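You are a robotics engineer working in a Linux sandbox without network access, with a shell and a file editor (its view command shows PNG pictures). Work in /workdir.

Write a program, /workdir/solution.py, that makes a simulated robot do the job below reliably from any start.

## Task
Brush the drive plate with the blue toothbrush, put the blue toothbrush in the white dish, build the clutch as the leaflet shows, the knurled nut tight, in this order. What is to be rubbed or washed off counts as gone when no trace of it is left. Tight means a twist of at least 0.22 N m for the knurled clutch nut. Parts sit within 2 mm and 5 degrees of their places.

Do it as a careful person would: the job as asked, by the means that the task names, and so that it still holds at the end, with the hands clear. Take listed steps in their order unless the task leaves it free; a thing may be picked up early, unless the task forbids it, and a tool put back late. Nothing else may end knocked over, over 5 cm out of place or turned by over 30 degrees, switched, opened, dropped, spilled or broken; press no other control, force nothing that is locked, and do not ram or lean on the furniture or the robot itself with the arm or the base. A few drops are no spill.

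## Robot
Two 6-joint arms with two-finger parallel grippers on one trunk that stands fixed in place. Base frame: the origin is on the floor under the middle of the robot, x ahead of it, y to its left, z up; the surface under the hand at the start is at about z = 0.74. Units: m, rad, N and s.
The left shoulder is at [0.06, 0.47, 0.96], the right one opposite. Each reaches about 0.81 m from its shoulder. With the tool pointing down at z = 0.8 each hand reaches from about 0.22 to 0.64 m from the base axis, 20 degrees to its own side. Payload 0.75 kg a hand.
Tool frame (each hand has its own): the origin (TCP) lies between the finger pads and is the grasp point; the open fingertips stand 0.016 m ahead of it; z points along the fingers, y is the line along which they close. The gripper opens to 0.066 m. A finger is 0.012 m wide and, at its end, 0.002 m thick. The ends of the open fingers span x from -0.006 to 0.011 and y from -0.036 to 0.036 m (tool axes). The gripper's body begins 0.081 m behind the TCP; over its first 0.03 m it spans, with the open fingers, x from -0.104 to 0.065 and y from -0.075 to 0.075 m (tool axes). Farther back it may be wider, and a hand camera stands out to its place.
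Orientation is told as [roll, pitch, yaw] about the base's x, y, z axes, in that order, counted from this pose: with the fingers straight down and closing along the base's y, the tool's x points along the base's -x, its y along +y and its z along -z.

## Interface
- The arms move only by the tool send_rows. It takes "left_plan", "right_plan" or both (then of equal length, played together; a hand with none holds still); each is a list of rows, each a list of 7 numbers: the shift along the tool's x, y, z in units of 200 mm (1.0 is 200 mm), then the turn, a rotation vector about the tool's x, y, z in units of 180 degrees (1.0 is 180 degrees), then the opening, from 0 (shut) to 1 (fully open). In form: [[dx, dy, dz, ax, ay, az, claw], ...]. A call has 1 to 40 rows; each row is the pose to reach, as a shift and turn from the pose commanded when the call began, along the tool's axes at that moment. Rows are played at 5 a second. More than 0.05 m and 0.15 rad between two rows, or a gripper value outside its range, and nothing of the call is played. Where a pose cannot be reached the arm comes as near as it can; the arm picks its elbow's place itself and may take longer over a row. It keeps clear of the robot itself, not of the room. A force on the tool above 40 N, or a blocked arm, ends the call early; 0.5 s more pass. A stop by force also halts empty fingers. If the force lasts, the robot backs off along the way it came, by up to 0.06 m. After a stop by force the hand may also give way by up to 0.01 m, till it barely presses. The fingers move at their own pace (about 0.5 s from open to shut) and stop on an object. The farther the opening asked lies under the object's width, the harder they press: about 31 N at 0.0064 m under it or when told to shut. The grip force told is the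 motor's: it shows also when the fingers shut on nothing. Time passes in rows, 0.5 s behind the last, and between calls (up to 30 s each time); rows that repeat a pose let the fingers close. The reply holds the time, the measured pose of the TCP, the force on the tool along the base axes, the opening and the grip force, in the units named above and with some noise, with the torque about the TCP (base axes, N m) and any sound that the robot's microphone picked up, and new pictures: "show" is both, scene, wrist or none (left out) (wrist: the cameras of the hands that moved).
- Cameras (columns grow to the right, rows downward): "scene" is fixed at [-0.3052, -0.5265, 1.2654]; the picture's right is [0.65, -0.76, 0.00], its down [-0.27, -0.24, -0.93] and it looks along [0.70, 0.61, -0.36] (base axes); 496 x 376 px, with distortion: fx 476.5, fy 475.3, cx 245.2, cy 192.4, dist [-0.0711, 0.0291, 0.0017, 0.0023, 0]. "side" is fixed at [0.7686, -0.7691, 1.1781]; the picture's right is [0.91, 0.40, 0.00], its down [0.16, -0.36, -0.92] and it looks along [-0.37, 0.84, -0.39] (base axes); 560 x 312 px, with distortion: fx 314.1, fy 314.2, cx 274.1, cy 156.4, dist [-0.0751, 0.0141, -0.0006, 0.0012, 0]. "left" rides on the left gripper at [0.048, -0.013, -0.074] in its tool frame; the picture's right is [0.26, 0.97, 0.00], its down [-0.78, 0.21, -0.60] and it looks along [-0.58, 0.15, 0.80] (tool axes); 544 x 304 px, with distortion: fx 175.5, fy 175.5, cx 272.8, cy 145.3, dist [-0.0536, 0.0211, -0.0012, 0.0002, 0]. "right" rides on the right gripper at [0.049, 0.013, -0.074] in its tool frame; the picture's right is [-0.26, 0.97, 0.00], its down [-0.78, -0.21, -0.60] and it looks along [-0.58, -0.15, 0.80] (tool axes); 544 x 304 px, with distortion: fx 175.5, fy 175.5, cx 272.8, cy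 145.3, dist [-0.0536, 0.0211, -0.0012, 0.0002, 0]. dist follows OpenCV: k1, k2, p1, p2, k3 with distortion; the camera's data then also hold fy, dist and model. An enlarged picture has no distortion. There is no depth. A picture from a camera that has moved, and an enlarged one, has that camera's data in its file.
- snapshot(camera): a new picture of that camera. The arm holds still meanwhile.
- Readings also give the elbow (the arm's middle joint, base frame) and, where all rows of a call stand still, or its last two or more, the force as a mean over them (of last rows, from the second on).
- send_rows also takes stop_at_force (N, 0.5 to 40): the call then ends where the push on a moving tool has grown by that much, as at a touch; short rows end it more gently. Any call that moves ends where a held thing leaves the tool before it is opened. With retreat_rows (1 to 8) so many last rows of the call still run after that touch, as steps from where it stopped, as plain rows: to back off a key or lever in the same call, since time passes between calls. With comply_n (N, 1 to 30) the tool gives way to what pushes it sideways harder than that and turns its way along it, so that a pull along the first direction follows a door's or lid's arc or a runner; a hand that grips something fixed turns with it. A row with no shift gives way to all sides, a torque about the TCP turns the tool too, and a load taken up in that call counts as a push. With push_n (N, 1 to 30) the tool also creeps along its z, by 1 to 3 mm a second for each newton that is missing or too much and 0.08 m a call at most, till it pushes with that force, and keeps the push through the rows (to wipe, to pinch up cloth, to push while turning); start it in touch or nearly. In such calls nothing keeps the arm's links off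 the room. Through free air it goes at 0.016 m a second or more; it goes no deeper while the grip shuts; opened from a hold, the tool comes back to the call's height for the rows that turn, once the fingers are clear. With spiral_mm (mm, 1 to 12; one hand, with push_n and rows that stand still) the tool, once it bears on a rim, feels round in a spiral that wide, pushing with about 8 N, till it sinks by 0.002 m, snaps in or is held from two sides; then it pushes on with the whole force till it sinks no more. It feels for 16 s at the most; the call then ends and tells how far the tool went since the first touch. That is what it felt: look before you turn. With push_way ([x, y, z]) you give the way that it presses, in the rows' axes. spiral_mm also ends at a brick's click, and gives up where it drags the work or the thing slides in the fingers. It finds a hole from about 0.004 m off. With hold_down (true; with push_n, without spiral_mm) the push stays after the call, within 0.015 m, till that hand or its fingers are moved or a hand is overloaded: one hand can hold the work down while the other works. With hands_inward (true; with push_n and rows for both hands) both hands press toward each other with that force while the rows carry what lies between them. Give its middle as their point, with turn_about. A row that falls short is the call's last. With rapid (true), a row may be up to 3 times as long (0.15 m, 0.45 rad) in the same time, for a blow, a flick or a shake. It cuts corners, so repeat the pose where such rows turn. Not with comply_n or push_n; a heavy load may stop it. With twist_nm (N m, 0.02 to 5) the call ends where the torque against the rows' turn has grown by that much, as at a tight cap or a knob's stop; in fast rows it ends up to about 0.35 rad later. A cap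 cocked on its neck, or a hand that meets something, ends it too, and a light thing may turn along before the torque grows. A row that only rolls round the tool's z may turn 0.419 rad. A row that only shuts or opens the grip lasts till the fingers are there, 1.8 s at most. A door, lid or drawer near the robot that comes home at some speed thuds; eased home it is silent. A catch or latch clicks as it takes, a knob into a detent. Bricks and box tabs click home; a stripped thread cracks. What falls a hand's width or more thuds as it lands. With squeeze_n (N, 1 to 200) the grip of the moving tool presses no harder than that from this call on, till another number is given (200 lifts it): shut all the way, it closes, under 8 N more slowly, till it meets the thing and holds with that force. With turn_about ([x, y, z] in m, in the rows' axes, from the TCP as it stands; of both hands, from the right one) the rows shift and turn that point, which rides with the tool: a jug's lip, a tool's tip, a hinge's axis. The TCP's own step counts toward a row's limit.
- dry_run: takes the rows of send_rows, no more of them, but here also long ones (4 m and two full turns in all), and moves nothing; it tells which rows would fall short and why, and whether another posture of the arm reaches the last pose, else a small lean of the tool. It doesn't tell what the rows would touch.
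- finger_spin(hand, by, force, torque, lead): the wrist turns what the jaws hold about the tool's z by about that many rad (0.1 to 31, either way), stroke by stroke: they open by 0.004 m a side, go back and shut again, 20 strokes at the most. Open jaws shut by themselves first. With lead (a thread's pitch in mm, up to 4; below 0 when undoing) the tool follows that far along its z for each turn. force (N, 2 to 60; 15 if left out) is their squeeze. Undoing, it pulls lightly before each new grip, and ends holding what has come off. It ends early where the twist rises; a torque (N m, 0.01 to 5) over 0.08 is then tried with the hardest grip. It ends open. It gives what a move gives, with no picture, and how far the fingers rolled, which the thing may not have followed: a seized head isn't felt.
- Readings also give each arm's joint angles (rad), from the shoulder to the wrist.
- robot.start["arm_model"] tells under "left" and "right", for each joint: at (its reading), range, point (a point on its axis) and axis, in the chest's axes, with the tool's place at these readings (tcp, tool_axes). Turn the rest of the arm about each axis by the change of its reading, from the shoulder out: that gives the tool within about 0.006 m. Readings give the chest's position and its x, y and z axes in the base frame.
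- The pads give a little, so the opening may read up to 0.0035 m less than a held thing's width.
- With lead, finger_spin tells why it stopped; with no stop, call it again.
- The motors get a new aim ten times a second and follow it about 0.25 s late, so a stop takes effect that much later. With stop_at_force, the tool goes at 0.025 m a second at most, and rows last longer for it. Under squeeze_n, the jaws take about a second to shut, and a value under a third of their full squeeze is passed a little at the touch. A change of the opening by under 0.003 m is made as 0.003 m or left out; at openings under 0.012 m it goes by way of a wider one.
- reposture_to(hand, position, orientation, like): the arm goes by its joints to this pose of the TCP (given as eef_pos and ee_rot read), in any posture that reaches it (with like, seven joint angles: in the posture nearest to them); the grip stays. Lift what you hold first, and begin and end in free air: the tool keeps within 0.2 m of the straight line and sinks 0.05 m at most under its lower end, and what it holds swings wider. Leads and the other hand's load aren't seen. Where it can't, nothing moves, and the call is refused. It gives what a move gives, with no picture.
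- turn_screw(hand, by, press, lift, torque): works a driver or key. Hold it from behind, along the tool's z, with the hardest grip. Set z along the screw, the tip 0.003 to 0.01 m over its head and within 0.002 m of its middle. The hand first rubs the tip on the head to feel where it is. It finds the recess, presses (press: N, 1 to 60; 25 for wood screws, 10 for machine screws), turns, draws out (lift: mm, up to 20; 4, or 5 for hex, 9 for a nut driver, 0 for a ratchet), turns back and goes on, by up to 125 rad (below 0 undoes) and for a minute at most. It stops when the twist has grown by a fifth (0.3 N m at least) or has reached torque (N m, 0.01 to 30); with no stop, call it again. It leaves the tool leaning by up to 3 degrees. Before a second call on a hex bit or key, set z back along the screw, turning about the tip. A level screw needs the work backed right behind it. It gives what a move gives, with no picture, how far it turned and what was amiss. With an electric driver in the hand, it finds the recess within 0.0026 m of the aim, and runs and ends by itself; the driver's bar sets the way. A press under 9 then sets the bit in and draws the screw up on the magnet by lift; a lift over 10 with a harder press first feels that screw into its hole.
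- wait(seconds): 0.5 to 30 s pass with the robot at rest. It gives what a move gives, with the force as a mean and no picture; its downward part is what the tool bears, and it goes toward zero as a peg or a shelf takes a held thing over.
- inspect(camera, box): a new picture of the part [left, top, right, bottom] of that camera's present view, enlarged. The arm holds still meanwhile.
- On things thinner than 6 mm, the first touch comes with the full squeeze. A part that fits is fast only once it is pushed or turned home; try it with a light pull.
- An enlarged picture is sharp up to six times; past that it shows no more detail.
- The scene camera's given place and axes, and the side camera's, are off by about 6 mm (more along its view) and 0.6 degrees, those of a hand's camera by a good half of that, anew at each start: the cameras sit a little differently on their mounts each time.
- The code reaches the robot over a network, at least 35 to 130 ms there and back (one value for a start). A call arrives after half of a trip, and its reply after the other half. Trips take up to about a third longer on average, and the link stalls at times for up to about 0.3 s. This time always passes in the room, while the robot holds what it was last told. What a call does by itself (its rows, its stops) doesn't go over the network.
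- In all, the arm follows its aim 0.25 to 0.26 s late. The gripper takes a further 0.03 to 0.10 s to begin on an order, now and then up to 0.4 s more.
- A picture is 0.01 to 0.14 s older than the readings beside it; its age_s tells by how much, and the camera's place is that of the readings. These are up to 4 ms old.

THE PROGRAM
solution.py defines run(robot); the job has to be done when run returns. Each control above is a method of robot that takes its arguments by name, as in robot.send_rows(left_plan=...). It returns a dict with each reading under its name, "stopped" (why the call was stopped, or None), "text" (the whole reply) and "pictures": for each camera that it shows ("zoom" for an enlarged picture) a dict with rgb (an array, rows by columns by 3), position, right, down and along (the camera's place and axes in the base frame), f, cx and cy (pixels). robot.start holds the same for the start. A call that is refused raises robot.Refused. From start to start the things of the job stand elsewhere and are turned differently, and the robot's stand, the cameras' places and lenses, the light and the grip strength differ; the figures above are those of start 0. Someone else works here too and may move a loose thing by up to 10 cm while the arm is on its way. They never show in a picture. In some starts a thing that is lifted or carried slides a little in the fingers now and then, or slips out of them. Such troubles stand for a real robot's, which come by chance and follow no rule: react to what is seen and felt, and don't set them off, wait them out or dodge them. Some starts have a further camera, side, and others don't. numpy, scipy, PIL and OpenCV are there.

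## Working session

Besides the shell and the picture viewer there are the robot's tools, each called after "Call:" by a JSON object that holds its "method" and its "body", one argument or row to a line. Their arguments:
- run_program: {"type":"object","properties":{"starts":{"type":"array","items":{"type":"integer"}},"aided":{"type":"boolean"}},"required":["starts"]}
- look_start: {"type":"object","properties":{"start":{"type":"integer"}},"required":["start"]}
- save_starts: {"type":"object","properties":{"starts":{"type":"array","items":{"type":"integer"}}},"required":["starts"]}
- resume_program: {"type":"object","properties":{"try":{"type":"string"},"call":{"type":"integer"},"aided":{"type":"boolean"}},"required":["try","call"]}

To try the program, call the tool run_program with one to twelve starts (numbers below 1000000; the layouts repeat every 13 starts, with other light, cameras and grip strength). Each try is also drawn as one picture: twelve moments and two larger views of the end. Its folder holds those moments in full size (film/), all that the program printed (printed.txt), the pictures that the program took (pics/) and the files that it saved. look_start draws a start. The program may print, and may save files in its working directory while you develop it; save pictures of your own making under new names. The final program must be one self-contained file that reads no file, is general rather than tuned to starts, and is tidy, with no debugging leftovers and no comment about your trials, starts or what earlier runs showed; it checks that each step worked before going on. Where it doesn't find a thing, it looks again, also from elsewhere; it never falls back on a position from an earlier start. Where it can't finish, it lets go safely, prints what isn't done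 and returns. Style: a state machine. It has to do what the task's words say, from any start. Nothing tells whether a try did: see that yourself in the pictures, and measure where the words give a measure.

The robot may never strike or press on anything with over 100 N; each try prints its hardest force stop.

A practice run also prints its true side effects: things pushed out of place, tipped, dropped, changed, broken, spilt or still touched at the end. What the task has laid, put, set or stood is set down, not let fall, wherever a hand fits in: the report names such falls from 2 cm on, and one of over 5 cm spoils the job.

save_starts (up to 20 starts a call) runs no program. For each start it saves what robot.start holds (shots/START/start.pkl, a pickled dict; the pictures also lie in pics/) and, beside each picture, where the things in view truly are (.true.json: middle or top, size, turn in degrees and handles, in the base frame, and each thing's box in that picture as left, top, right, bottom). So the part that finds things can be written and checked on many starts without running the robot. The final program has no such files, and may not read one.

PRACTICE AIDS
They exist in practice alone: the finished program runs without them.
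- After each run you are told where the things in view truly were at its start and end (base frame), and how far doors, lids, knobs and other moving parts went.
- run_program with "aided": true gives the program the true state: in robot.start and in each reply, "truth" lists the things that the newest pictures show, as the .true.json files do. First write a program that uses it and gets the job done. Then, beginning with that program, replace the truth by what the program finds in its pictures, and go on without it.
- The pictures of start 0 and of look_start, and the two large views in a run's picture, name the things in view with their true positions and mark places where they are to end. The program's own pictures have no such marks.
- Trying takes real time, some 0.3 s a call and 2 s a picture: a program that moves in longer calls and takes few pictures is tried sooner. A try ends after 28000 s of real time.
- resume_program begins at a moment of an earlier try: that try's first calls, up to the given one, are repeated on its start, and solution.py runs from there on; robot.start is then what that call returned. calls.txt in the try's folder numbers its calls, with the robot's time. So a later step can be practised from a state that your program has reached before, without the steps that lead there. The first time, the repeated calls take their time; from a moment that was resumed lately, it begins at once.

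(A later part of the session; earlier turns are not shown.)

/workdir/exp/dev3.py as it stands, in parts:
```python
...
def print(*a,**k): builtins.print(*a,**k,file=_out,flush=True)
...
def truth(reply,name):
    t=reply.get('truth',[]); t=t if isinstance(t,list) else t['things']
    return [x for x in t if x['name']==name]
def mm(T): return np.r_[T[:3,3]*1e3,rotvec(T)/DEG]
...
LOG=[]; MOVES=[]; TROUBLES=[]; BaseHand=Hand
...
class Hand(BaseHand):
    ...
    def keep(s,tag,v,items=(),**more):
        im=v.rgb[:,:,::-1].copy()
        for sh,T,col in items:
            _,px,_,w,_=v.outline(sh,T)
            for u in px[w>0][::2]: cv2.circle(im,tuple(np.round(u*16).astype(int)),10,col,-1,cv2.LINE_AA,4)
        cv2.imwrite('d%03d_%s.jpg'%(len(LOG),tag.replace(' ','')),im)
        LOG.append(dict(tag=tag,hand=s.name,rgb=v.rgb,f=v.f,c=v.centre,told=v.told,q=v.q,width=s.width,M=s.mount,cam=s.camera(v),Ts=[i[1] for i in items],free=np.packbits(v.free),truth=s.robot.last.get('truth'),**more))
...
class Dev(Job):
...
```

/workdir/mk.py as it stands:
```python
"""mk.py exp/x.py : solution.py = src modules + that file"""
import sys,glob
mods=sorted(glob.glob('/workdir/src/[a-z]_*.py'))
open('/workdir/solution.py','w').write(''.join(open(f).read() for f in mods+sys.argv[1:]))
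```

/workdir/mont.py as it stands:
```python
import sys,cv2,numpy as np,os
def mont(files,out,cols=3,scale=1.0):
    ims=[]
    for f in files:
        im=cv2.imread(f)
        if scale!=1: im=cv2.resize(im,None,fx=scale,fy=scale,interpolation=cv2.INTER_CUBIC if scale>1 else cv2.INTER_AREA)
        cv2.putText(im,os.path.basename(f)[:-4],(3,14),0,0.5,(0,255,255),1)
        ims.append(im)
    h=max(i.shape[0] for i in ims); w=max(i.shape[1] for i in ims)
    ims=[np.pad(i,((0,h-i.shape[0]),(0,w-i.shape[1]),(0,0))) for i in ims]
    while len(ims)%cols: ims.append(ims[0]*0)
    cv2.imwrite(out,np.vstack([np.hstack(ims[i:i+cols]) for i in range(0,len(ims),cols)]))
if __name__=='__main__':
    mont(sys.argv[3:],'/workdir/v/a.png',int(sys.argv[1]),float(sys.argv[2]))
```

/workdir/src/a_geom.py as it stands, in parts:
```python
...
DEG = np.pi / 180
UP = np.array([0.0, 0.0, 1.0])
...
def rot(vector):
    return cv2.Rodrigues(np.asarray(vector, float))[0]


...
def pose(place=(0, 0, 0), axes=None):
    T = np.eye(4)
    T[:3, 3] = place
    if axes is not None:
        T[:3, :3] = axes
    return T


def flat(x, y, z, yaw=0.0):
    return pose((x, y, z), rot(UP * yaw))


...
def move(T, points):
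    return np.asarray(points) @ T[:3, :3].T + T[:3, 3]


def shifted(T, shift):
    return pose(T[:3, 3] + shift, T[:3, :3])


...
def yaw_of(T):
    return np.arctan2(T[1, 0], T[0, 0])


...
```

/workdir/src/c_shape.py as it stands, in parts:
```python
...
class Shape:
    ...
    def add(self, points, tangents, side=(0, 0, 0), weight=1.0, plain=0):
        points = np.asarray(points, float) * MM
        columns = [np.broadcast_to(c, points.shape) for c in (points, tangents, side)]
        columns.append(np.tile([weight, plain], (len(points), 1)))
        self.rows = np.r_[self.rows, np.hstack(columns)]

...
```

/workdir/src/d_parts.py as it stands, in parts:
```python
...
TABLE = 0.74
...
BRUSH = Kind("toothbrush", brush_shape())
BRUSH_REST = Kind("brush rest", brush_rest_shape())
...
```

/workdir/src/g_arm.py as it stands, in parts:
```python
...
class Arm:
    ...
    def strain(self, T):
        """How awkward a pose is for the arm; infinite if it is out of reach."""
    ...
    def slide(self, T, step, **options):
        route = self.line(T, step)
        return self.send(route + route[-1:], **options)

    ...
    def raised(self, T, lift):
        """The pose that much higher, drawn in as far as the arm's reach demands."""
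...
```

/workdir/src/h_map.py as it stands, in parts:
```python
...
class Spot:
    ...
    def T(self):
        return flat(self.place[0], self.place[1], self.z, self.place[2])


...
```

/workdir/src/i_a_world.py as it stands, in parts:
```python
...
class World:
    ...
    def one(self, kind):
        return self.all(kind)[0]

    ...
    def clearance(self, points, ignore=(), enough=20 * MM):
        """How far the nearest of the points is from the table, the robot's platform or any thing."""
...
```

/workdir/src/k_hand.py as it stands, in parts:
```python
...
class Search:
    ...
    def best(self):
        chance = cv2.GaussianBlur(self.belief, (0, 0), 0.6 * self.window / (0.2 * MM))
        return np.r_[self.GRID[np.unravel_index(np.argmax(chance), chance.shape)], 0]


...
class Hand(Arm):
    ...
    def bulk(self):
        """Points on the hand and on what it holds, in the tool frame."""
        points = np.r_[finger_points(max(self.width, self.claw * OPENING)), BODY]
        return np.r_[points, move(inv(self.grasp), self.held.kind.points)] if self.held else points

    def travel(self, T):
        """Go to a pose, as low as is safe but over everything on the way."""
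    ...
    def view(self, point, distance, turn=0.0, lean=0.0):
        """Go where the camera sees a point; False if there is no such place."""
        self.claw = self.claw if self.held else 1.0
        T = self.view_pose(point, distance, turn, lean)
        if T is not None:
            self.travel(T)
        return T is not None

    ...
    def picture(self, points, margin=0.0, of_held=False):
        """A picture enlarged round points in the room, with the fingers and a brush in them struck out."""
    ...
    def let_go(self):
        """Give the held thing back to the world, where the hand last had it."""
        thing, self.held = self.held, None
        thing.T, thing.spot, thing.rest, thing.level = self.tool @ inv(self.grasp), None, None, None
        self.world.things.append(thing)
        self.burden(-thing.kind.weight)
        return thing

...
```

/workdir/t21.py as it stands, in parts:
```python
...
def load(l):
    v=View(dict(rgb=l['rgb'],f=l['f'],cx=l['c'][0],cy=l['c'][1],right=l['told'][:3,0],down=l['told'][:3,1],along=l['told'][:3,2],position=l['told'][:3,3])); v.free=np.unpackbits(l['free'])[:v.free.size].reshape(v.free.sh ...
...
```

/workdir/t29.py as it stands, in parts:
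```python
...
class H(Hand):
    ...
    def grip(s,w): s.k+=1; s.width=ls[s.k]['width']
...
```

```bash
cd /workdir && python3 mont.py 2 1 runs/036_start89/d033_*.jpg runs/036_start89/d034_*.jpg runs/036_start89/d037_*.jpg runs/036_start89/d038_*.jpg runs/036_start89/d039_*.jpg runs/036_start89/d045_*.jpg; cat src/d_parts.py
```

```text
# ----------------------------------------------------------------------------- the parts

TABLE = 0.74
PLATFORM = (0.18, 0.835)        # the front and the top of the platform that the arms stand on
REST = 14 * MM                  # height of the wooden rests under the discs
KEY = -np.pi / 2                # where the jig's key points
FACE = 6.15 * MM                # height of the drive plate's face
HUB_TOP, PLATE_TOP, SHAFT_TOP, STUD_TOP = 55 * MM, 86.6 * MM, 88.5 * MM, 102.5 * MM      # heights on the jig
HOLES = polar(38.04, spokes(7, -4.0 * DEG)) * MM        # the spring holes, from the keyway on


def jig_shape():
    s, sides, notches = Shape(2 * np.pi), spokes(4), spokes(6, KEY)
    s.line((69.15, -65, 10.2), (69.15, 65, 10.2), 24, (-1, 0, 0), sides)
    s.line((69.15, -65, 0), (69.15, 65, 0), 24, (1, 0, 0), sides)
    for side in sides:
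        s.ring(5.25, 14.9, 12, -1, polar(83.35, side + np.pi / 4))
    s.ring(51.3, 45.8, 120, -1)
    s.ring(51.3, 40.2, 120, 1)
    s.ring(29.55, 54.65, 90, -1, gaps=(6, KEY, 9.2))
    s.ring(29.55, 45.8, 90, 1, gaps=(6, KEY, 9.2))
    s.line((25.4, -3, 54.65), (25.4, 3, 54.65), 3, (-1, 0, 0), notches)
    for sign in (1, -1):
        s.line((25.9, 4.1 * sign, 53.65), (28.9, 4.1 * sign, 53.65), 2, (0, sign, 0), notches)
        s.line((29.25, 4.1 * sign, 46.8), (29.25, 4.1 * sign, 52.6), 3, (1, 0, 0), notches)
        s.line((1.6 * sign, -10, 55.6), (1.6 * sign, -10, 66), 4)
    s.ring(7.85, 54.65, 20, 1)
    s.ring(4.95, 102.5, 20)
    s.block((-70, -70, 0), (70, 70, 15))
    s.body(0, 23.2, 10, 40.2)
    s.body(0, 51.3, 40.2, 45.8)
    s.body(0, 29.1, 45.8, 54.65)
    s.body(0, 7.85, 54.65, 88.5, 10)
    s.body(0, 5.85, 88.5, 102.5, 4)
    return s


def friction_shape():
    s, tabs = Shape(np.pi / 4), spokes(8)
    s.ring(49.45, 3.45, 128)
    s.ring(30.8, 3.45, 96)
    s.line((54.45, -5, 2.6), (54.45, 5, 2.6), 4, (-1, 0, 0), tabs)
    for sign in (1, -1):
        s.line((50.5, 5.95 * sign, 2.6), (54, 5.95 * sign, 2.6), 2, (0, -sign, 0), tabs)
    s.body(30.8, 49.45, 0, 3.45)
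    return s


def steel_shape():
    s, teeth = Shape(np.pi / 3), spokes(6)
    s.ring(50, 2.05, 128)
    s.ring(50, 0.5, 128, 1)
    s.ring(30.35, 2.05, 96, gaps=(6, 0, 8.2))
    s.ring(30.35, 0.5, 96, -1, gaps=(6, 0, 8.2))
    s.line((26.65, -2.6, 2.05), (26.65, 2.6, 2.05), 3, turns=teeth)
    for sign in (1, -1):
        s.line((27.1, 3.1 * sign, 2.05), (29.6, 3.1 * sign, 2.05), 2, (0, -sign, 0), teeth)
    s.body(30.35, 50, 0.5, 2.05)
    return s


def plate_shape():
    s, tabs = Shape(2 * np.pi), spokes(8, 16.3 * DEG)
    s.twins = spokes(len(HOLES))[1:]
    s.ring(56.85, 6.15, 128, gaps=(8, tabs[0], 17), plain=1)
    s.line((61.2, -5.9, 6.95), (61.2, 5.9, 6.95), 4, (-1, 0, 0), tabs)
    s.line((55.2, -5.9, 6.95), (55.2, 5.9, 6.95), 4, turns=tabs, plain=1)
    for sign in (1, -1):
        s.line((56.2, 6.9 * sign, 6.95), (60.7, 6.9 * sign, 6.95), 3, (0, -sign, 0), tabs)
    for hole in HOLES:
        s.ring(6.2, 6.15, 20, 0, hole / MM, plain=-1)
    s.ring(2.45, 6.15, 12, 0, polar(49.8, 176.3 * DEG), plain=-1)
    s.ring(9.8, 34.25, 30, gaps=(1, 0, 7), plain=-1)
    s.body(9.8, 14.2, 6.15, 34.25)
    s.body(9.8, 56.85, 3, 6.15)
    s.body(9.8, 19, 6.15, 8)
    return s


def cover_shape():
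    s = Shape()
    s.ring(46.55, 3.0, 128, -1)
    s.ring(46.55, 0.85, 128, 1)
    s.ring(20.6, 12.8, 64)
    s.ring(20.6, 3.0, 64, 1)
    s.ring(14.2, 12.8, 48)
    s.body(14.2, 46.55, 0.85, 3.0)
    s.body(14.2, 20.6, 3.0, 12.8, 3)
    return s


def nut_shape():
    s = Shape()
    s.ring(17.5, 14.5, 80, weight=0.5)
    s.ring(17.5, 0.5, 80, 1, weight=0.5)
    s.ring(6.2, 14.5, 40)
    s.body(6.2, 17.5, 0.5, 14.5, 6)
    return s


def spring_shape():
    s = Shape()
    s.ring(5.72, 22.1, 40, -1)
    s.ring(5.72, 0.5, 40, 1)
    s.ring(3.85, 22.1, 30)
    s.body(3.85, 5.76, 0.5, 22.1, 12)
    return s


def brush_shape():
    """The brush as it lies on its rest: the head toward +x, the bristles down."""
    s = Shape(2 * np.pi)
    side = [(-95, 0), (-93.5, 4), (-88, 6.8), (-60, 6.7), (-20, 5.7), (-3, 5.8), (28, 3.1), (39, 3.1),
            (51, 6.2), (84, 5.9), (92.5, 3.6), (95, 0)]
    for (a, u), (b, v) in zip(side, side[1:]):
        for sign in (1, -1):
            s.line((a, u * sign, 20 - 0.022 * a), (b, v * sign, 20 - 0.022 * b), 2 + int((b - a) / 3))
    s.block((-95, -7, 19), (-25, 7, 28))
    s.block((-25, -6, 16), (45, 6, 25))
    s.block((45, -6, 4.5), (89, 6, 20))
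    s.block((89, -4, 14), (95, 4, 19))
    return s


def brush_rest_shape():
    s = Shape(np.pi)
    for x in (-42.5, 42.5):
        for sign in (1, -1):
            s.line((x + 4.8 * sign, -20, 16), (x + 4.8 * sign, 20, 16), 10)
            s.line((x - 4, 20 * sign, 16), (x + 4, 20 * sign, 16), 3)
    s.block((-48, -20, 0), (48, 20, 16))
    return s


def disc_rest_shape():
    s, both = Shape(np.pi), spokes(2)
    for y in (24, 32):
        s.line((-50, y, 14), (50, y, 14), 40, turns=both)
    s.line((50, 24, 14), (50, 32, 14), 4, turns=both)
    s.line((10, -22, 4), (10, 22, 4), 18, turns=both)
    s.block((-50, 24, 0), (50, 32, 14))
    s.block((-50, -32, 0), (50, -24, 14))
    s.block((-10, -24, 0), (10, 24, 4))
    return s


def dish_shape():
    s, both = Shape(np.pi), spokes(2)
    s.line((-108, 50, 19), (108, 50, 19), 60, turns=both)
    s.line((120, -38, 19), (120, 38, 19), 24, turns=both)
    s.block((-120, -50, 0), (120, 50, 4))
    for sign in (1, -1):
        s.block((-120, 47.5 * sign - 2.5, 0), (120, 47.5 * sign + 2.5, 20))
        s.block((117.5 * sign - 2.5, -50, 0), (117.5 * sign + 2.5, 50, 20))
    return s


def leaflet_shape():
    """The board, from the middle of its lower edge."""
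    s = Shape(2 * np.pi)
    s.block((0, -215, 0), (15, 215, 300))
    return s


def clutch_shape():
    """The room that the finished clutch takes up on the jig."""
    s = Shape()
    for radius, top in ((61, 60), (47, 81), (21, 91)):
        s.body(0, radius, 45, top)
    return s


class Kind:
    """A sort of thing: its shape, how many the job has, its weight and its extent."""

    def __init__(self, name, shape, count=1, weight=0.0):
        self.name, self.shape, self.count, self.weight = name, shape, count, weight
        self.points = shape.hull()
        self.radius = np.linalg.norm(self.points[:, :2], axis=1).max()
        self.height = self.points[:, 2].max()
        self.reach = np.hypot(self.radius, self.height)
        self.box = (self.points.max(0) + self.points.min(0)) / 2, np.ptp(self.points, axis=0) / 2


JIG = Kind("jig", jig_shape())
FRICTION = Kind("friction disc", friction_shape(), 2)
STEEL = Kind("steel disc", steel_shape())
PLATE = Kind("drive plate", plate_shape(), weight=3.0)
COVER = Kind("spring cover", cover_shape(), weight=0.9)
NUT = Kind("knurled nut", nut_shape(), weight=0.6)
SPRING = Kind("spring", spring_shape(), 7)
BRUSH = Kind("toothbrush", brush_shape())
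BRUSH_REST = Kind("brush rest", brush_rest_shape())
DISC_REST = Kind("disc rest", disc_rest_shape(), 3)
DISH = Kind("dish", dish_shape())
LEAFLET = Kind("leaflet", leaflet_shape())
CLUTCH = Kind("clutch", clutch_shape())
DISCS = (FRICTION, STEEL)
LANDMARKS = (JIG, PLATE, FRICTION, STEEL, COVER)        # large and sharp enough to calibrate on
```

View /workdir/v/a.png

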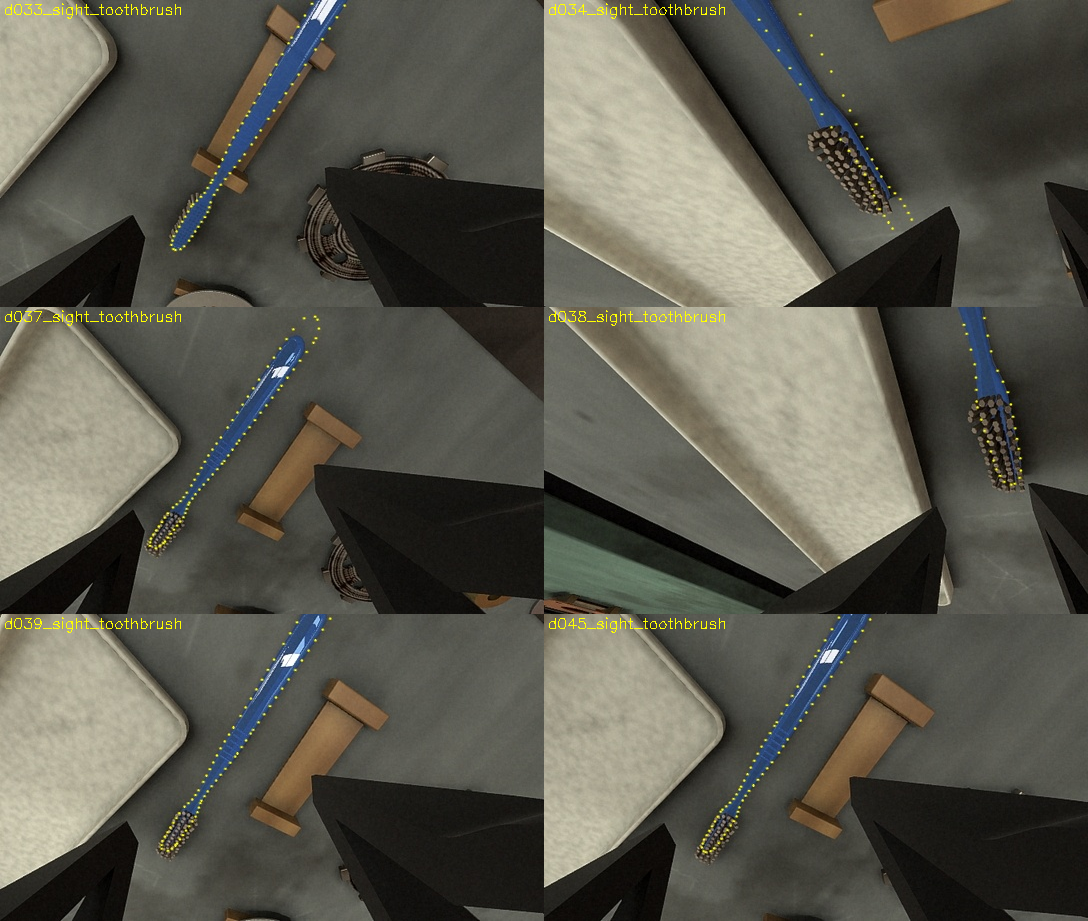

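```bash
cd /workdir && sed -n 85,100p runs/036_start89/calls.txt | cut -c1-220; ls runs/036_start89 | head -8; ls runs/036_start89/film; python3 - <<'E'
import pickle,numpy as np
np.set_printoptions(precision=3,suppress=True,linewidth=170)
L=pickle.load(open('runs/036_start89/log.pkl','rb'))
for m in L['moves']:
    if 205<m['t']<256: print(m['t'],m['hand'],m['by'],len(m['route']),m['aim'][:3,3],m['force'],m['ok'])
E
grep -l "" runs/*/out.txt | while read f; do grep -H -E 'toothbrush is not where|toothbrush slipped|missed the tooth' $f | head -2; done
```

```text
85 259.5 s send_rows
86 259.5 s inspect
87 263.6 s send_rows
88 263.7 s inspect
89 268.4 s send_rows
90 268.5 s inspect
91 271.3 s send_rows
92 273.5 s send_rows
93 275.3 s send_rows
94 276.6 s send_rows
95 278.6 s send_rows
96 280.2 s send_rows
97 283.5 s send_rows
98 283.6 s inspect
99 289.1 s send_rows
100 289.1 s inspect
calls.txt
d000_survey.jpg
d001_mount.jpg
d002_mount.jpg
d003_survey.jpg
d004_survey.jpg
d005_survey.jpg
d006_survey.jpg
00_0s.png
01_28s.png
02_50s.png
03_63s.png
04_86s.png
05_108s.png
06_139s.png
07_169s.png
08_209s.png
09_244s.png
10_289s.png
11_325s.png
214.8 left view 65 [0.412 0.01  0.83 ] [-0.1  0.1  1.2] True
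235.2 left park 64 [0.305 0.509 0.942] [3.1 0.2 1.2] True
246.2 right view 49 [ 0.411 -0.115  0.867] [-4.8 -4.5  0.6] True
250.6 right reach 13 [ 0.48  -0.112  0.807] [-1.4 -1.1  1.4] True
252.3 right recover 5 [ 0.484 -0.107  0.846] [ 1.1  1.  -3.1] True
255.3 right view 12 [ 0.41  -0.117  0.876] [ 3.   2.3 -2.6] True
runs/021_start10/out.txt:<run_path>.Mishap: the toothbrush slipped out of the hand
runs/022_start10/out.txt:<run_path>.Mishap: the toothbrush slipped out of the hand
runs/023_start10/out.txt:<run_path>.Mishap: the toothbrush slipped out of the hand
runs/024_start105/out.txt:Trouble: the fingers missed the toothbrush.
runs/024_start105/out.txt:Trouble: the fingers missed the toothbrush.
runs/026_start24/out.txt:Trouble: the toothbrush slipped out of the hand.
runs/036_start89/out.txt:Trouble: the toothbrush is not where it was.
runs/036_start89/out.txt:Trouble: the fingers missed the toothbrush.
```

```bash
cd /workdir && cat > t31.py <<'E'
import pickle,glob,numpy as np,sys
for d in sorted(glob.glob('runs/0[23]*/log.pkl')):
    try: L=pickle.load(open(d,'rb'))
    except Exception as e: continue
    if not isinstance(L,dict) or 'log' not in L: continue
    first={}; touched=set(); out=[]
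    for i,e in enumerate(L['log']):
        t=e.get('truth'); 
        if not t: continue
        t=t if isinstance(t,list) else t['things']
        if e['tag'].startswith('hold'): touched.add(e['tag'][5:].split()[-1])
        for x in t:
            n=x['name']
            if n in('clutch spring','friction disc','wooden rest'): continue
            p=np.array(x.get('centre',x.get('top')))
            if n not in first: first[n]=(p,x['yaw'],x.get('tilt'))
            elif first[n] is not None and np.linalg.norm(p-first[n][0])>.03:
                if not any(k in n for k in touched): out.append('%s@%d %s yaw%+d tilt %s->%s'%(n,i,np.round((p-first[n][0])*1e3).astype(int),x['yaw']-first[n][1],first[n][2],x.get('tilt')))
                first[n]=None
    print(d.split('/')[1],len(L['log']),'; '.join(out))
E
timeout 550 python3 t31.py | awk 'NF>2 || 1' | cut -c1-170 | awk '{if(NF>2)print; else printf "%s(%s) ",$1,$2}'
```

```text
020_start0(70) 020_start10(38) 020_start2(56) 020_start7(38) 021_start0(118) 021_start10(35) 021_start2(118) 021_start7(36) 022_start0(32) 022_start10(21) 022_start2(24) 022_start7(20) 023_start0(44) 023_start10(29) 023_start2(44) 023_start7(46) 024_start104 186 drive plate@44 [-35 -21   0] yaw-31 tilt 0->0
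024_start105(49) 024_start109(82) 024_start111 185 drive plate@55 [ 24 -28   0] yaw-6 tilt 0->0
025_start14(153) 025_start16(60) 025_start18 109 drive plate@44 [-36  23   0] yaw-15 tilt 0->0
025_start22(110) 026_start24(166) 026_start27(187) 026_start29(112) 026_start33(173) 031_start40(181) 031_start42(177) 031_start43 205 drive plate@42 [-26  21   0] yaw+6 tilt 0->0
031_start45 157 drive plate@44 [-12  28   0] yaw+6 tilt 0->0
032_start53(162) 032_start57 163 drive plate@42 [-23  26   0] yaw+1 tilt 0->0
032_start61(169) 032_start64 191 drive plate@17 [50 69  0] yaw-1 tilt 0->0
033_start54(129) 033_start56 329 drive plate@30 [ 64 -16   0] yaw+1 tilt 0->0
033_start59(323) 033_start62(52) 034_start66 229 drive plate@92 [-22  23   0] yaw+2 tilt 0->0
034_start67 173 drive plate@52 [-36   4   0] yaw+12 tilt 0->0
034_start73(103) 034_start77(173) 035_start65(62) 035_start72(86) 035_start75(62) 035_start76(63) 036_start78 187 drive plate@31 [-30  57   0] yaw-1 tilt 0->0
036_start85(168) 036_start88(163) 036_start89 46 blue toothbrush@34 [  0 -57  -8] yaw-6 tilt 177->3
```

```bash
cd /workdir && cat src/i_a_world.py src/i_b_chart.py; python3 - <<'E'
import pickle
s=pickle.load(open('shots/0/start.pkl','rb'))
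for j in s['arm_model']['right']['joints']: print(j)
E
```

```text
# ----------------------------------------------------------------------------- what lies where

class Thing:
    """Something on the table, where it was last seen."""

    def __init__(self, kind, T, level=TABLE):
        self.kind, self.T = kind, T
        self.level = level          # the height that it lies flat on, if that is known
        self.spot = None            # its place in the calibration, for as long as it stays put
        self.rest = None            # what it lies on, if not on the table
        self.known = False          # it has been seen from close by
        self.moves = 0              # how often it has been moved to a handier place
        self.fitted = False

    @property
    def middle(self):
        return move(self.T, UP * self.kind.height / 2)

    @property
    def points(self):
        return move(self.T, self.kind.points)

    @property
    def lying(self):
        return tilt_of(self.T) > 45 * DEG

    @property
    def landmark(self):
        return self.kind in LANDMARKS and self.level is not None and not self.fitted

    def sits_in(self, seat):
        off = inv(seat) @ self.T
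        return length(off[:2, 3]) < 2 * MM and abs(off[2, 3]) + 0.5 * self.kind.reach * tilt_of(off) < 2.3 * MM

    def spread(self, doubt, turn):
        """The covariance, in its own frame, of its pose if it may be this far off along the table."""
        rise, tilt = (0, 0) if self.level is not None else (max(doubt / 2, 2 * MM), max(10 * doubt, 2 * DEG))
        back = carry(pose(axes=self.T[:3, :3].T))
        return back @ scatter([doubt, doubt, rise], [tilt, tilt, turn]) @ back.T

    def postures(self, bearing, steepest=0.4):
        """The other ways in which the thing may lie at its place, with their levels."""
        upright = flat(*self.T[:3, 3], yaw_of(self.T))
        if self.kind is BRUSH:
            return [(self.T @ flat(0, 0, 0, np.pi), self.level)]
        if self.kind is SPRING:
            on_side = pose((-SPRING.height / 2, 0, SPRING.radius), rot([0, np.pi / 2, 0]))
            return [(flat(*self.T[:3, 3], bearing + yaw) @ on_side, self.level)
                    for yaw in np.arange(100, 270, 20) * DEG if not self.lying]
        leans = [polar(lean, spokes(round(1 + 23 * lean))) for lean in np.arange(0, steepest + 0.1, 0.2)]
        return [(upright @ pose(axes=rot(lean)), None) for lean in np.vstack(leans) if self.kind is not DISH]


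AWKWARD = 8                 # the cost of a pose that is taken only for want of a better one


class World:
    """The things that are known, and the room that they leave."""

    CARRY = 45 * MM             # nothing travels lower than this over the table

    def __init__(self):
        self.things = []
        self.ground = np.zeros((0, 2))      # points where things were found, so that there is table

    def all(self, kind):
        return [thing for thing in self.things if thing.kind is kind]

    def one(self, kind):
        return self.all(kind)[0]

    def add(self, thing):
        """Enter a thing, and its rest unless that is known already."""
        if thing.rest:
            known = [rest for rest in self.all(thing.rest.kind) if length(rest.middle - thing.rest.middle) < 0.04]
            self.things += [] if known else [thing.rest]
            thing.rest = (known or [thing.rest])[0]
        self.things.append(thing)

    def vacancy(self, kind, place):
        """How believable it is, from 0 to 1, that one more such thing lies at a place."""
        belief = 1.0
        for thing in self.things:
            if thing.kind is LEAFLET:
                belief *= (place - thing.T[:2, 3]) @ unit(thing.T[:2, 0]) < 0
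            elif thing.kind is kind:
                belief *= length(place - thing.middle[:2]) > kind.radius + 8 * MM
            elif thing.kind is not DISC_REST and within(thing.points, place):
                belief = min(belief, 0.5)
        return belief

    def clearance(self, points, ignore=(), enough=20 * MM):
        """How far the nearest of the points is from the table, the robot's platform or any thing."""
        low, high = points.min(0), points.max(0)
        least = min(enough, low[2] - TABLE)
        if low[0] < PLATFORM[0] + least:
            least = min(least, np.max(points[:, ::2] - PLATFORM, 1).min())
        for thing in self.things:
            kind, place = thing.kind, thing.T[:3, 3]
            if thing not in ignore and length(place - place.clip(low, high)) < kind.reach + least:
                local = (points - place) @ thing.T[:3, :3]
                near = local[np.all(np.abs(local - kind.box[0]) < kind.box[1] + max(least, 0.0), 1)]
                least = min(least, kind.shape.distance(near).min()) if len(near) else least
        return least

    def lift(self, points):
        """How much higher the points have to be to pass over everything."""
        lift = max(0.0, TABLE + self.CARRY - points[:, 2].min())
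        while lift < 0.2 and self.clearance(points + UP * lift) < 20 * MM:
            lift += 8 * MM
        return lift

    def drop(self, thing):
        """Let a thing fall straight down, on whatever is under its rim."""
        thing.T, thing.known = flat(*thing.T[:3, 3], yaw_of(thing.T)), False
        rim = thing.kind.points[np.linalg.norm(thing.kind.points[:, :2], axis=1) > 0.9 * thing.kind.radius]
        rim = np.r_[rim, rim * [0.85, 0.85, 1]]
        while (room := self.clearance(move(thing.T, rim), [thing])) > 2 * MM:
            thing.T = shifted(thing.T, -UP * room)
        if thing.kind in (SPRING, NUT) and thing.T[2, 3] < TABLE + 3 * MM:
            thing.T[2, 3] = thing.level = TABLE

    def crowding(self, T, width, thing):
        """How tight a pose is for the hand that is at a thing; infinite if it does not fit.
        At a disc, the fingertips come right down on what lies below."""
        points = move(T, finger_points(width)) + UP * (4 if thing.kind in DISCS else 0.5) * MM
        fingers = self.clearance(points, [thing], 4 * MM)
        room = self.clearance(move(T, BODY)) if fingers > 0 else 0.0
        if room < 1 * MM:
            return np.inf
        return 2 * (1 - fingers / (4 * MM)) ** 2 + 2 * (1 - room / (20 * MM)) ** 2 + AWKWARD * (room < 6 * MM)

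    def free_spots(self, thing, shoulders, prop=None):
        """Places with room for a thing, the best for arms with these shoulders first.
        With a prop, they are those at which the thing overlaps its rim."""
        taken = np.vstack([other.points[:, :2] for other in self.things if other not in (thing, prop)])
        outline = outline_of(self.ground)
        spots = np.mgrid[0.2:0.8:0.01, -0.6:0.7:0.01].reshape(2, -1).T
        if prop:
            spots = (prop.middle + polar(95 * MM, spokes(48)))[:, :2]
        spots = spots[[cv2.pointPolygonTest(outline, tuple(spot.tolist()), False) > 0 for spot in spots]]
        room = cKDTree(taken).query(spots)[0] - thing.kind.radius
        far = np.max([np.linalg.norm(spots - shoulder[:2], axis=1) for shoulder in shoulders], 0)
        cost = 4 * (1 - room / 0.035).clip(0) ** 2 + ((far - 0.5) / 0.1).clip(0) ** 2
        chosen = []
        for index in np.argsort(cost):
            if room[index] > 4 * MM and all(length(spots[index] - spot[:2]) > 0.025 for spot in chosen):
                chosen.append(np.r_[spots[index], TABLE])
            if len(chosen) == 6:
                break
        return chosen


def outline_of(points):
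    return cv2.convexHull(points[:, :2].astype(np.float32))


def within(points, place):
    """Whether a place lies within the outline of some points, seen from above."""
    return cv2.pointPolygonTest(outline_of(points), tuple(place[:2].tolist()), False) > 0


# ----------------------------------------------------------------------------- finding things

def ramp(value, low, high):
    return np.clip((value - low) / (high - low), 0, 1).astype(np.float32)


class Chart:
    """The table from above, put together from pictures as it looks at one height."""

    CELL = 1.5 * MM
    GRID = np.stack(np.meshgrid(np.arange(0.15, 0.88, CELL), np.arange(-0.55, 0.8, CELL), indexing="ij"), -1)

    def __init__(self, shots, height):
        ground = np.dstack([self.GRID, np.full(self.GRID.shape[:2], TABLE + height)])
        total, weight = np.zeros(ground.shape), np.zeros(ground.shape[:2])
        for hand, view in shots:
            points = move(inv(hand.camera(view)), ground)
            pixels = view.pixels(points)
            seen = view.open_at(pixels) & (points[..., 2] > 0.05)
            colour = np.log(view.sample(pixels, view.rgb).astype(np.float32) + 6)
            if not seen.any():
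                continue
            share = seen * (0.3 / np.linalg.norm(points, axis=2)) ** 4
            total = total + (colour - np.median(colour[share > 0.2 * share.max()], 0)) * share[..., None]
            weight = weight + share
        image = (total / (weight[..., None] + 1e-9)).astype(np.float32)
        red, green, blue = np.moveaxis(image, 2, 0)
        self.white = ramp(image.min(2), 0.25, 0.45)
        self.slate = ramp(blue - red, 0.15, 0.4)
        self.blue = ramp(blue - green, 0.25, 0.5)
        self.green = ramp(green - np.maximum(red, blue), 0.1, 0.35)
        self.orange = ramp(red - blue, 0.35, 0.65)
        slope = (cv2.Sobel(image, cv2.CV_32F, 0, 1) + 1j * cv2.Sobel(image, cv2.CV_32F, 1, 0)) / 8
        whole = cv2.erode((weight > 0).astype(np.uint8), np.ones((3, 3)))
        self.edges = whole * np.sum(slope ** 2, 2) / (np.sum(np.abs(slope) ** 2, 2) + 0.05 ** 2)

    def window(self, reach):
        """The places round a cell, in mm and as complex numbers."""
        ticks = np.arange(-int(reach * MM / self.CELL), int(reach * MM / self.CELL) + 1) * self.CELL / MM
        return ticks[:, None] + 1j * ticks

    @staticmethod
    def mean(layer, weights):
        return cv2.filter2D(layer.astype(np.float32), -1, weights.astype(np.float32), borderType=cv2.BORDER_CONSTANT)

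    def rim(self, radius, width=1.5):
        """How much of a circle of this radius (mm) round each cell is an edge."""
        at = self.window(radius + 3 * width)
        band = np.exp(-0.5 * ((np.abs(at) - radius) / width) ** 2)
        band = band / band.sum() * np.exp(2j * np.angle(at))
        return (self.mean(self.edges.real, band.real) + self.mean(self.edges.imag, band.imag)).clip(0)

    def ring(self, layer, inner, outer):
        radius = np.abs(self.window(outer))
        inside = (radius >= inner) & (radius <= outer)
        return self.mean(layer, inside / inside.sum())

    def box(self, layer, half, border, yaw):
        """By how much more a box shows of a colour than its border does."""
        at = self.window(np.hypot(*half) + 2 * border) * np.exp(-1j * yaw)
        beyond = np.maximum(np.abs(at.real) - half[0], np.abs(at.imag) - half[1])
        inside, round_it = beyond < 0, (beyond > 3) & (beyond < 3 + border)
        return self.mean(layer, inside / inside.sum() - round_it / round_it.sum())

    def foot(self, yaw):
        """How well the lower edge of the white leaflet runs through each cell."""
        at = self.window(240) * np.exp(-1j * yaw)
        strip = (np.abs(at.real) < 12) & (np.abs(at.imag) < 210)
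        return self.mean(self.white, 2 * strip * np.sign(at.real) / strip.sum())

    def likeness(self, kind, yaw):
        """How much each cell looks like the middle of such a thing, from 0 to 1."""
        if kind is JIG:
            return 1.5 * self.ring(self.slate, 50, 80) - 2 * self.ring(np.maximum(self.slate, self.white), 110, 130)
        if kind is PLATE:
            return np.maximum(self.rim(56.85) - self.rim(48), 1.5 * self.rim(40, 9))
        if kind in DISCS:
            lining = self.ring(self.orange, 34, 46)
            return (np.sqrt(self.rim(49.7) * self.rim(30.5)) - self.rim(40)) * (
                lining if kind is FRICTION else 1 - lining)
        if kind is COVER:
            return np.sqrt(self.rim(46.5) * (self.rim(20.6) + self.rim(14.2)) / 2) - self.rim(35)
        if kind is NUT:
            brass = self.ring(self.orange, 9, 15) - self.ring(self.orange, 23, 29)
            return np.sqrt(self.rim(17.5) * self.rim(6.2)) + 0.3 * brass - self.rim(26)
        if kind is SPRING:
            return self.ring(self.green, 0, 7) - 2 * self.ring(self.green, 18, 26)
        if kind is BRUSH:
            return self.box(self.blue, (93, 6), 9, yaw)
        return self.box(self.white, (116, 46), 15, yaw) if kind is DISH else self.foot(yaw)

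    def candidates(self, kind):
        """The likely places of such things, as (likeness, place, yaw)."""
        yaws = {BRUSH: np.arange(-90, 90, 4), DISH: np.arange(-90, 90, 6), LEAFLET: np.arange(-24, 25, 2)}
        yaws = np.array(yaws.get(kind, [0])) * DEG
        maps = np.array([self.likeness(kind, yaw) for yaw in yaws])
        best, found = maps.max(0), []
        while len(found) < 24 and best.max() > 0.1:
            cell = np.unravel_index(np.argmax(best), best.shape)
            found.append((float(best[cell]), self.GRID[cell], yaws[np.argmax(maps[:, cell[0], cell[1]])]))
            best[np.linalg.norm(self.GRID - self.GRID[cell], axis=2) < kind.radius + 8 * MM] = 0
        return found

    def rest_under(self, place):
        """The wooden rest whose crossbar shows in the bore of a disc, if there is one."""
        at = (self.GRID - place) @ [1, 1j] / MM
        wood, at = self.orange[np.abs(at) < 23], at[np.abs(at) < 23]
        yaws = np.arange(0, 180, 2) * DEG
        bars = [np.abs((at * np.exp(-1j * yaw)).real) < 10 for yaw in yaws]
        contrast = [wood[bar].mean() - wood[~bar].mean() for bar in bars]
        return Thing(DISC_REST, flat(*place, TABLE, yaws[np.argmax(contrast)])) if max(contrast) > 0.15 else None

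    def things(self, kind, world):
        """The things of a kind that the chart shows and the world does not hold, the likeliest first."""
        found = [(likeness * world.vacancy(kind, place), place, yaw) for likeness, place, yaw in self.candidates(kind)]
        things = []
        for likeness, place, yaw in sorted(found, key=lambda item: -item[0]):
            if likeness > STOCK[kind][1]:
                rest = self.rest_under(place) if kind in DISCS else None
                level = TABLE + (REST if rest else 0)
                lean = pose(axes=rot([0, 25 * DEG * (kind is LEAFLET), 0]))
                things.append(Thing(kind, flat(*place, level, yaw) @ lean, level))
                things[-1].rest = rest
        return things


# What is to be found, the plainest first: the height of the chart that shows it, and its least likeness.
STOCK = {JIG: (16 * MM, 0.4), LEAFLET: (4 * MM, 0.5), DISH: (16 * MM, 0.55), BRUSH: (16 * MM, 0.3),
         FRICTION: (16 * MM, 0.22), STEEL: (16 * MM, 0.25), COVER: (4 * MM, 0.25), PLATE: (4 * MM, 0.2),
         NUT: (16 * MM, 0.25), SPRING: (16 * MM, 0.3)}


def other_disc(view, kind, T):
    """Whether a disc at this pose in the camera has the colour of the other kind: linings are brown, steel is grey."""
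    pixels = view.pixels(move(T, polar(40 * MM, spokes(48), 3 * MM)))
    red, _, blue = view.sample(pixels[None], view.rgb)[0][view.open_at(pixels)].T + 6.0
    brown = np.median(np.log(red / blue)) if len(red) else 0.7
    return brown < 0.6 if kind is FRICTION else brown > 0.8


def browning(view, T):
    """How much browner than the table each sixteenth of the drive plate's face is; nan where hidden."""
    angles = spokes(128, FIRST_SECTOR + np.pi / 128)[:, None]

    def tint(points):
        pixels = view.pixels(move(T, points))
        colour = view.sample(pixels, view.rgb).astype(float)
        hidden = PLATE.shape.hides(points.reshape(-1, 3) + UP * 3 * MM, inv(T)[:3, 3], 2 * MM)
        in_hole = np.linalg.norm(points[:, :, None, :2] - HOLES[:, :2], axis=3).min(2) < 8.5 * MM
        shown = view.open_at(pixels) & (colour.max(2) < 248) & ~hidden.reshape(in_hole.shape) & ~in_hole
        return np.ma.array(np.log((colour[..., 0] + 3) / (colour[..., 2] + 3)), mask=~shown)

    face = tint(polar(np.arange(28, 54, 2) * MM, angles, FACE)).reshape(16, -1)
    table = np.ma.median(tint(polar(np.arange(68, 84, 2) * MM, angles)))
    return np.where(face.count(1) > 20, np.ma.filled(np.ma.median(face, 1) - table, np.nan), np.nan)


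FIRST_SECTOR = -4 * DEG
CLEAN = 0.185               # bare steel is no browner than thisTraceback (most recent call last):
  File "<stdin>", line 3, in <module>
KeyError: 'joints'
```

```bash
cd /workdir && cat src/f_hand.py src/b_kin.py; grep -n "def leaning" -A6 src/*.py; grep -n "take_brush" -A8 runs/036_start88/out.txt | cut -c1-140 | head -20
```

```text
# ----------------------------------------------------------------------------- the hand

OPENING = 66 * MM
TIP = np.array([3.2, 0.0, 16.0]) * MM       # middle of the fingertips' ends, in the tool frame


def finger_corners(width, side):
    """Corners of a finger's front part: four at the tip, then four farther back."""
    corners = np.array([[-1.8, -0.1, 16], [8.2, -0.1, 16], [8.2, 1.57, 16], [-1.8, 1.57, 16],
                        [-14.8, 3.5, -21.5], [15.7, 3.5, -21.5], [15.7, 18.7, -21.5],
                        [-14.8, 18.7, -21.5]]) * MM
    return (corners + [0, width / 2, 0]) * [1, side, 1]


@cache
def finger_points(width, back=75 * MM):
    """Points all over both fingers, as far as that from their ends."""
    corners = np.array([finger_corners(width, side) for side in (1, -1)]).reshape(2, 2, 4, 3)
    edges = np.roll(corners, -1, 2) - corners
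    rings = np.concatenate([corners, corners + edges / 2] + [(corners + edges * t)[:, :, ::2] for t in (0.25, 0.75)], 2)
    tip, taper = rings[:, 0].reshape(-1, 3), (rings[:, 1] - rings[:, 0]).reshape(-1, 3) / (37.5 * MM)
    levels = np.r_[0:61:4, 75] * MM
    return np.vstack([tip + taper * np.minimum(z, [60 * MM, 60 * MM, z]) for z in levels[levels <= back]])


def body_points():
    """Points on the gripper's body. It is a cross: the fingers' rail, and a camera to either side of it."""
    rail = product(((-33, -97), (-22, -75), (0, -75), (22, -75), (33, -97)), np.linspace(-75, 75, 15))
    cameras = product([(x, -81) for x in range(-104, -30, 10)]
                      + [(-104, -111), (35, -78), (45, -74), (55, -71), (63, -75), (66, -83), (66, -111)],
                      np.linspace(-25, 25, 6))
    return np.array([(x, y, z) for (x, z), y in [*rail, *cameras]]) * MM


BODY = body_points()


def leaning(heading, tilt):
    """The tool's axes when the fingers point down and, by the tilt, toward the heading."""
    return rot(UP * heading) @ rot([0, -tilt, 0]) @ FINGERS_DOWN


def finger_shape(width, mount):
    """The outline of both fingers as their camera sees it."""
    shape = Shape(2 * np.pi)
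    for side in (1, -1):
        corners = finger_corners(width, side)
        seen = move(inv(mount), corners)
        hull = cv2.convexHull((seen[:, :2] / seen[:, 2:]).astype(np.float32), returnPoints=False)
        for a, b in zip(hull.ravel(), np.roll(hull.ravel(), -1)):
            if min(a, b) < 4:
                shape.line(corners[a] / MM, corners[b] / MM, 8 if max(a, b) < 4 else 24, plain=0)
    return shape


def mask(view, points):
    """Strike the hull of some points out of a picture."""
    pixels = view.pixels(points[points[:, 2] > 4 * MM])
    if len(pixels):
        cv2.fillConvexPoly(view.free, cv2.convexHull(np.round(pixels).astype(np.int32)), 0)


def mask_fingers(view, width, mount, margin=1.0 * MM):
    """Strike the fingers out of a picture from their camera."""
    for side in (1, -1):
        corners = finger_corners(width, side)
        back = corners[4:] + 0.9 * (corners[4:] - corners[:4]) + [0, side * 8 * MM, 0]
        mask(view, move(inv(mount), np.r_[corners, back]))
    size = 2 * int(margin * view.f / 0.1 + 1.5) + 1
    view.free = cv2.erode(view.free, cv2.getStructuringElement(cv2.MORPH_ELLIPSE, (size, size)))


# ----------------------------------------------------------------------------- kinematics

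class Chain:
    """The joints of one arm, from the model that the robot gives of itself."""

    JOINTS = [0, 1, 3, 4, 5, 6]

    def __init__(self, model, chest):
        at = np.array(model["at"])[self.JOINTS]
        self.limits = np.array(model["range"])[self.JOINTS]
        self.axes = unit(np.array(model["axis"])[self.JOINTS])
        self.points = np.array(model["point"])[self.JOINTS] + chest
        self.tool = pose(np.array(model["tcp"]) + chest,
                         Rotation.from_matrix(np.array(model["tool_axes"]).T).as_matrix())
        self.tool, self.points, self.axes = self.forward(-at)
        self.shoulder = self.points[1]
        self.upper = self.points[2] - self.shoulder
        self.fore = length(self.points[4] - self.points[2])
        self.hand = length(self.tool[:3, 3] - self.points[4])

    def forward(self, q):
        """The tool's pose, and a point on and the axis of each joint."""
        T, points, axes = np.eye(4), [], []
        for angle, point, axis in zip(q, self.points, self.axes):
            points.append(move(T, point))
            axes.append(T[:3, :3] @ axis)
            R = rot(axis * angle)
            T = T @ pose(point - R @ point, R)
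        return T @ self.tool, np.array(points), np.array(axes)

    def stretch(self, T):
        """The wrist's distance from the shoulder."""
        return length(T[:3, 3] - self.hand * T[:3, 2] - self.shoulder)

    def inverse(self, T):
        """The joint angles for a pose, with the elbow up and the wrist bent down."""
        w = T[:3, 3] - self.hand * T[:3, 2] - self.shoulder
        a, b, d = length(self.upper), self.fore, length(w)
        bend = np.arccos(np.clip((d * d - a * a - b * b) / (2 * a * b), -1, 1))
        lean = np.arctan2(self.upper[0], self.upper[2])
        aim = np.arctan2(np.hypot(w[0], w[1]), w[2])
        swing = np.arctan2(w[1], w[0])
        pitch = aim - np.arctan2(b * np.sin(bend), a + b * np.cos(bend)) - lean
        forearm = rot(UP * swing) @ rot([0, pitch + bend + lean, 0])
        M = forearm.T @ T[:3, :3] @ self.tool[:3, :3].T
        q = np.array([swing, pitch, bend + lean, np.arctan2(M[1, 2], M[0, 2]),
                      np.arccos(np.clip(M[2, 2], -1, 1)), np.arctan2(M[2, 1], -M[2, 0])])
        return q * np.sign(self.axes[np.arange(6), [2, 1, 1, 2, 1, 2]])

src/f_hand.py:39:def leaning(heading, tilt):
src/f_hand.py-40-    """The tool's axes when the fingers point down and, by the tilt, toward the heading."""
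src/f_hand.py-41-    return rot(UP * heading) @ rot([0, -tilt, 0]) @ FINGERS_DOWN
src/f_hand.py-42-
src/f_hand.py-43-
src/f_hand.py-44-def finger_shape(width, mount):
src/f_hand.py-45-    """The outline of both fingers as their camera sees it."""
22:== take_brush t=214 cpu 19 
23-  33 sight toothbrush 0.99 141 [-1.7 -0.5  0.6  0.  -0.  -0. ]  T(356,-187,15) d[2 0 0] y-2/-2 t177
24-  grip right t 0 h -39 s0.463 w12 
25-  34 sight toothbrush 0.97 73 [-0.3  1.2  0.7 -0.  -0.1 -0. ]  T(356,-187,15) d[2 1 0] y-2/-2 t177
26-  take [0.1 1.6 1.3] [0.  0.6 1.4] w32.0
27-  take [ 0.4 -0.7 -0.2] [0.5 1.3 2.2] w32.0
28-  closed [-0.9  0.3 -0.4] [-0.2 -0.2  2.9] w11.3
29-  35 hold toothbrush 1.00 49 [-1.7  0.4  0.7 -0.2 -0.2  0.1] w11.3 wide 0.98 T(355,-188,49) d[2 2 1] y-2/-2 t177
30-
```

```bash
cd /workdir && python3 - <<'E'
import pickle,numpy as np
s=pickle.load(open('shots/0/start.pkl','rb'))
print(np.round(s['arm_model']['right']['range'],2))
E
cat > exp/roll.py <<'E'
# ---- the brush is let go rolled about its axis
import os
RNG=np.random.default_rng(int.from_bytes(os.urandom(4),'little'))
def _show(s,b,tag):
    h=s.right
    for aside,lean in((0,0),(.9,.4),(-.9,.4)):
        if h.view(b.middle,.2,aside,lean):
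            v=h.picture(b.points,.03); h.keep(tag,v); print('  ',len(LOG)-1,tag,truth(s.robot_.last,'blue toothbrush'))
def _rub(s):
    h=s.right; s.robot_=h.robot; b=h.held; k=s.__dict__.setdefault('k',0); s.k+=1
    if k>=5: return s.finish
    phi=[45,55,70,90,90][k]*DEG; best=None
    rest=s.world.one(BRUSH_REST)
    for dy in(.055,-.055,.07,-.07):
      for sg in(1,-1):
        P=rest.T@flat(.021,dy,0)@pose(UP*.012)@pose(axes=rot([sg*phi,0,0]))@pose(-UP*.0175)
        if s.world.clearance(move(rest.T@flat(.021,dy,.03),BRUSH.points)-UP*.02,[],.02)<.012: continue
        while s.world.clearance(move(P@h.grasp,h.bulk()))<.004: P=shifted(P,UP*.002)
        c=h.strain(P@h.grasp)+P[2,3]*100
        if c<np.inf and(best is None or c<best[0]): best=c,P
    if best is None: print('no pose',phi/DEG); return s.rub
    P=best[1]; print('ROLL',phi/DEG,mm(P)); h.travel(P@h.grasp); h.let_go(); h.grip(.03,8); h.slide(h.raised(h.tool,.06),.01)
    b.T=flat(*P[:2,3],TABLE-.004,yaw_of(P)); b.level=None
    _show(s,b,'roll%d'%round(phi/DEG))
    t=truth(h.robot.last,'blue toothbrush')[0]
    if t['tilt']<150: return s.finish
    return s.brush
Dev.rub=_rub
E
python3 mk.py exp/dev3.py exp/roll.py
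```

```text
[[-3.05  3.05]
 [-1.82  1.22]
 [ 0.    0.  ]
 [ 0.03  3.11]
 [-3.05  3.05]
 [-1.83  2.2 ]
 [-3.05  3.05]]
```

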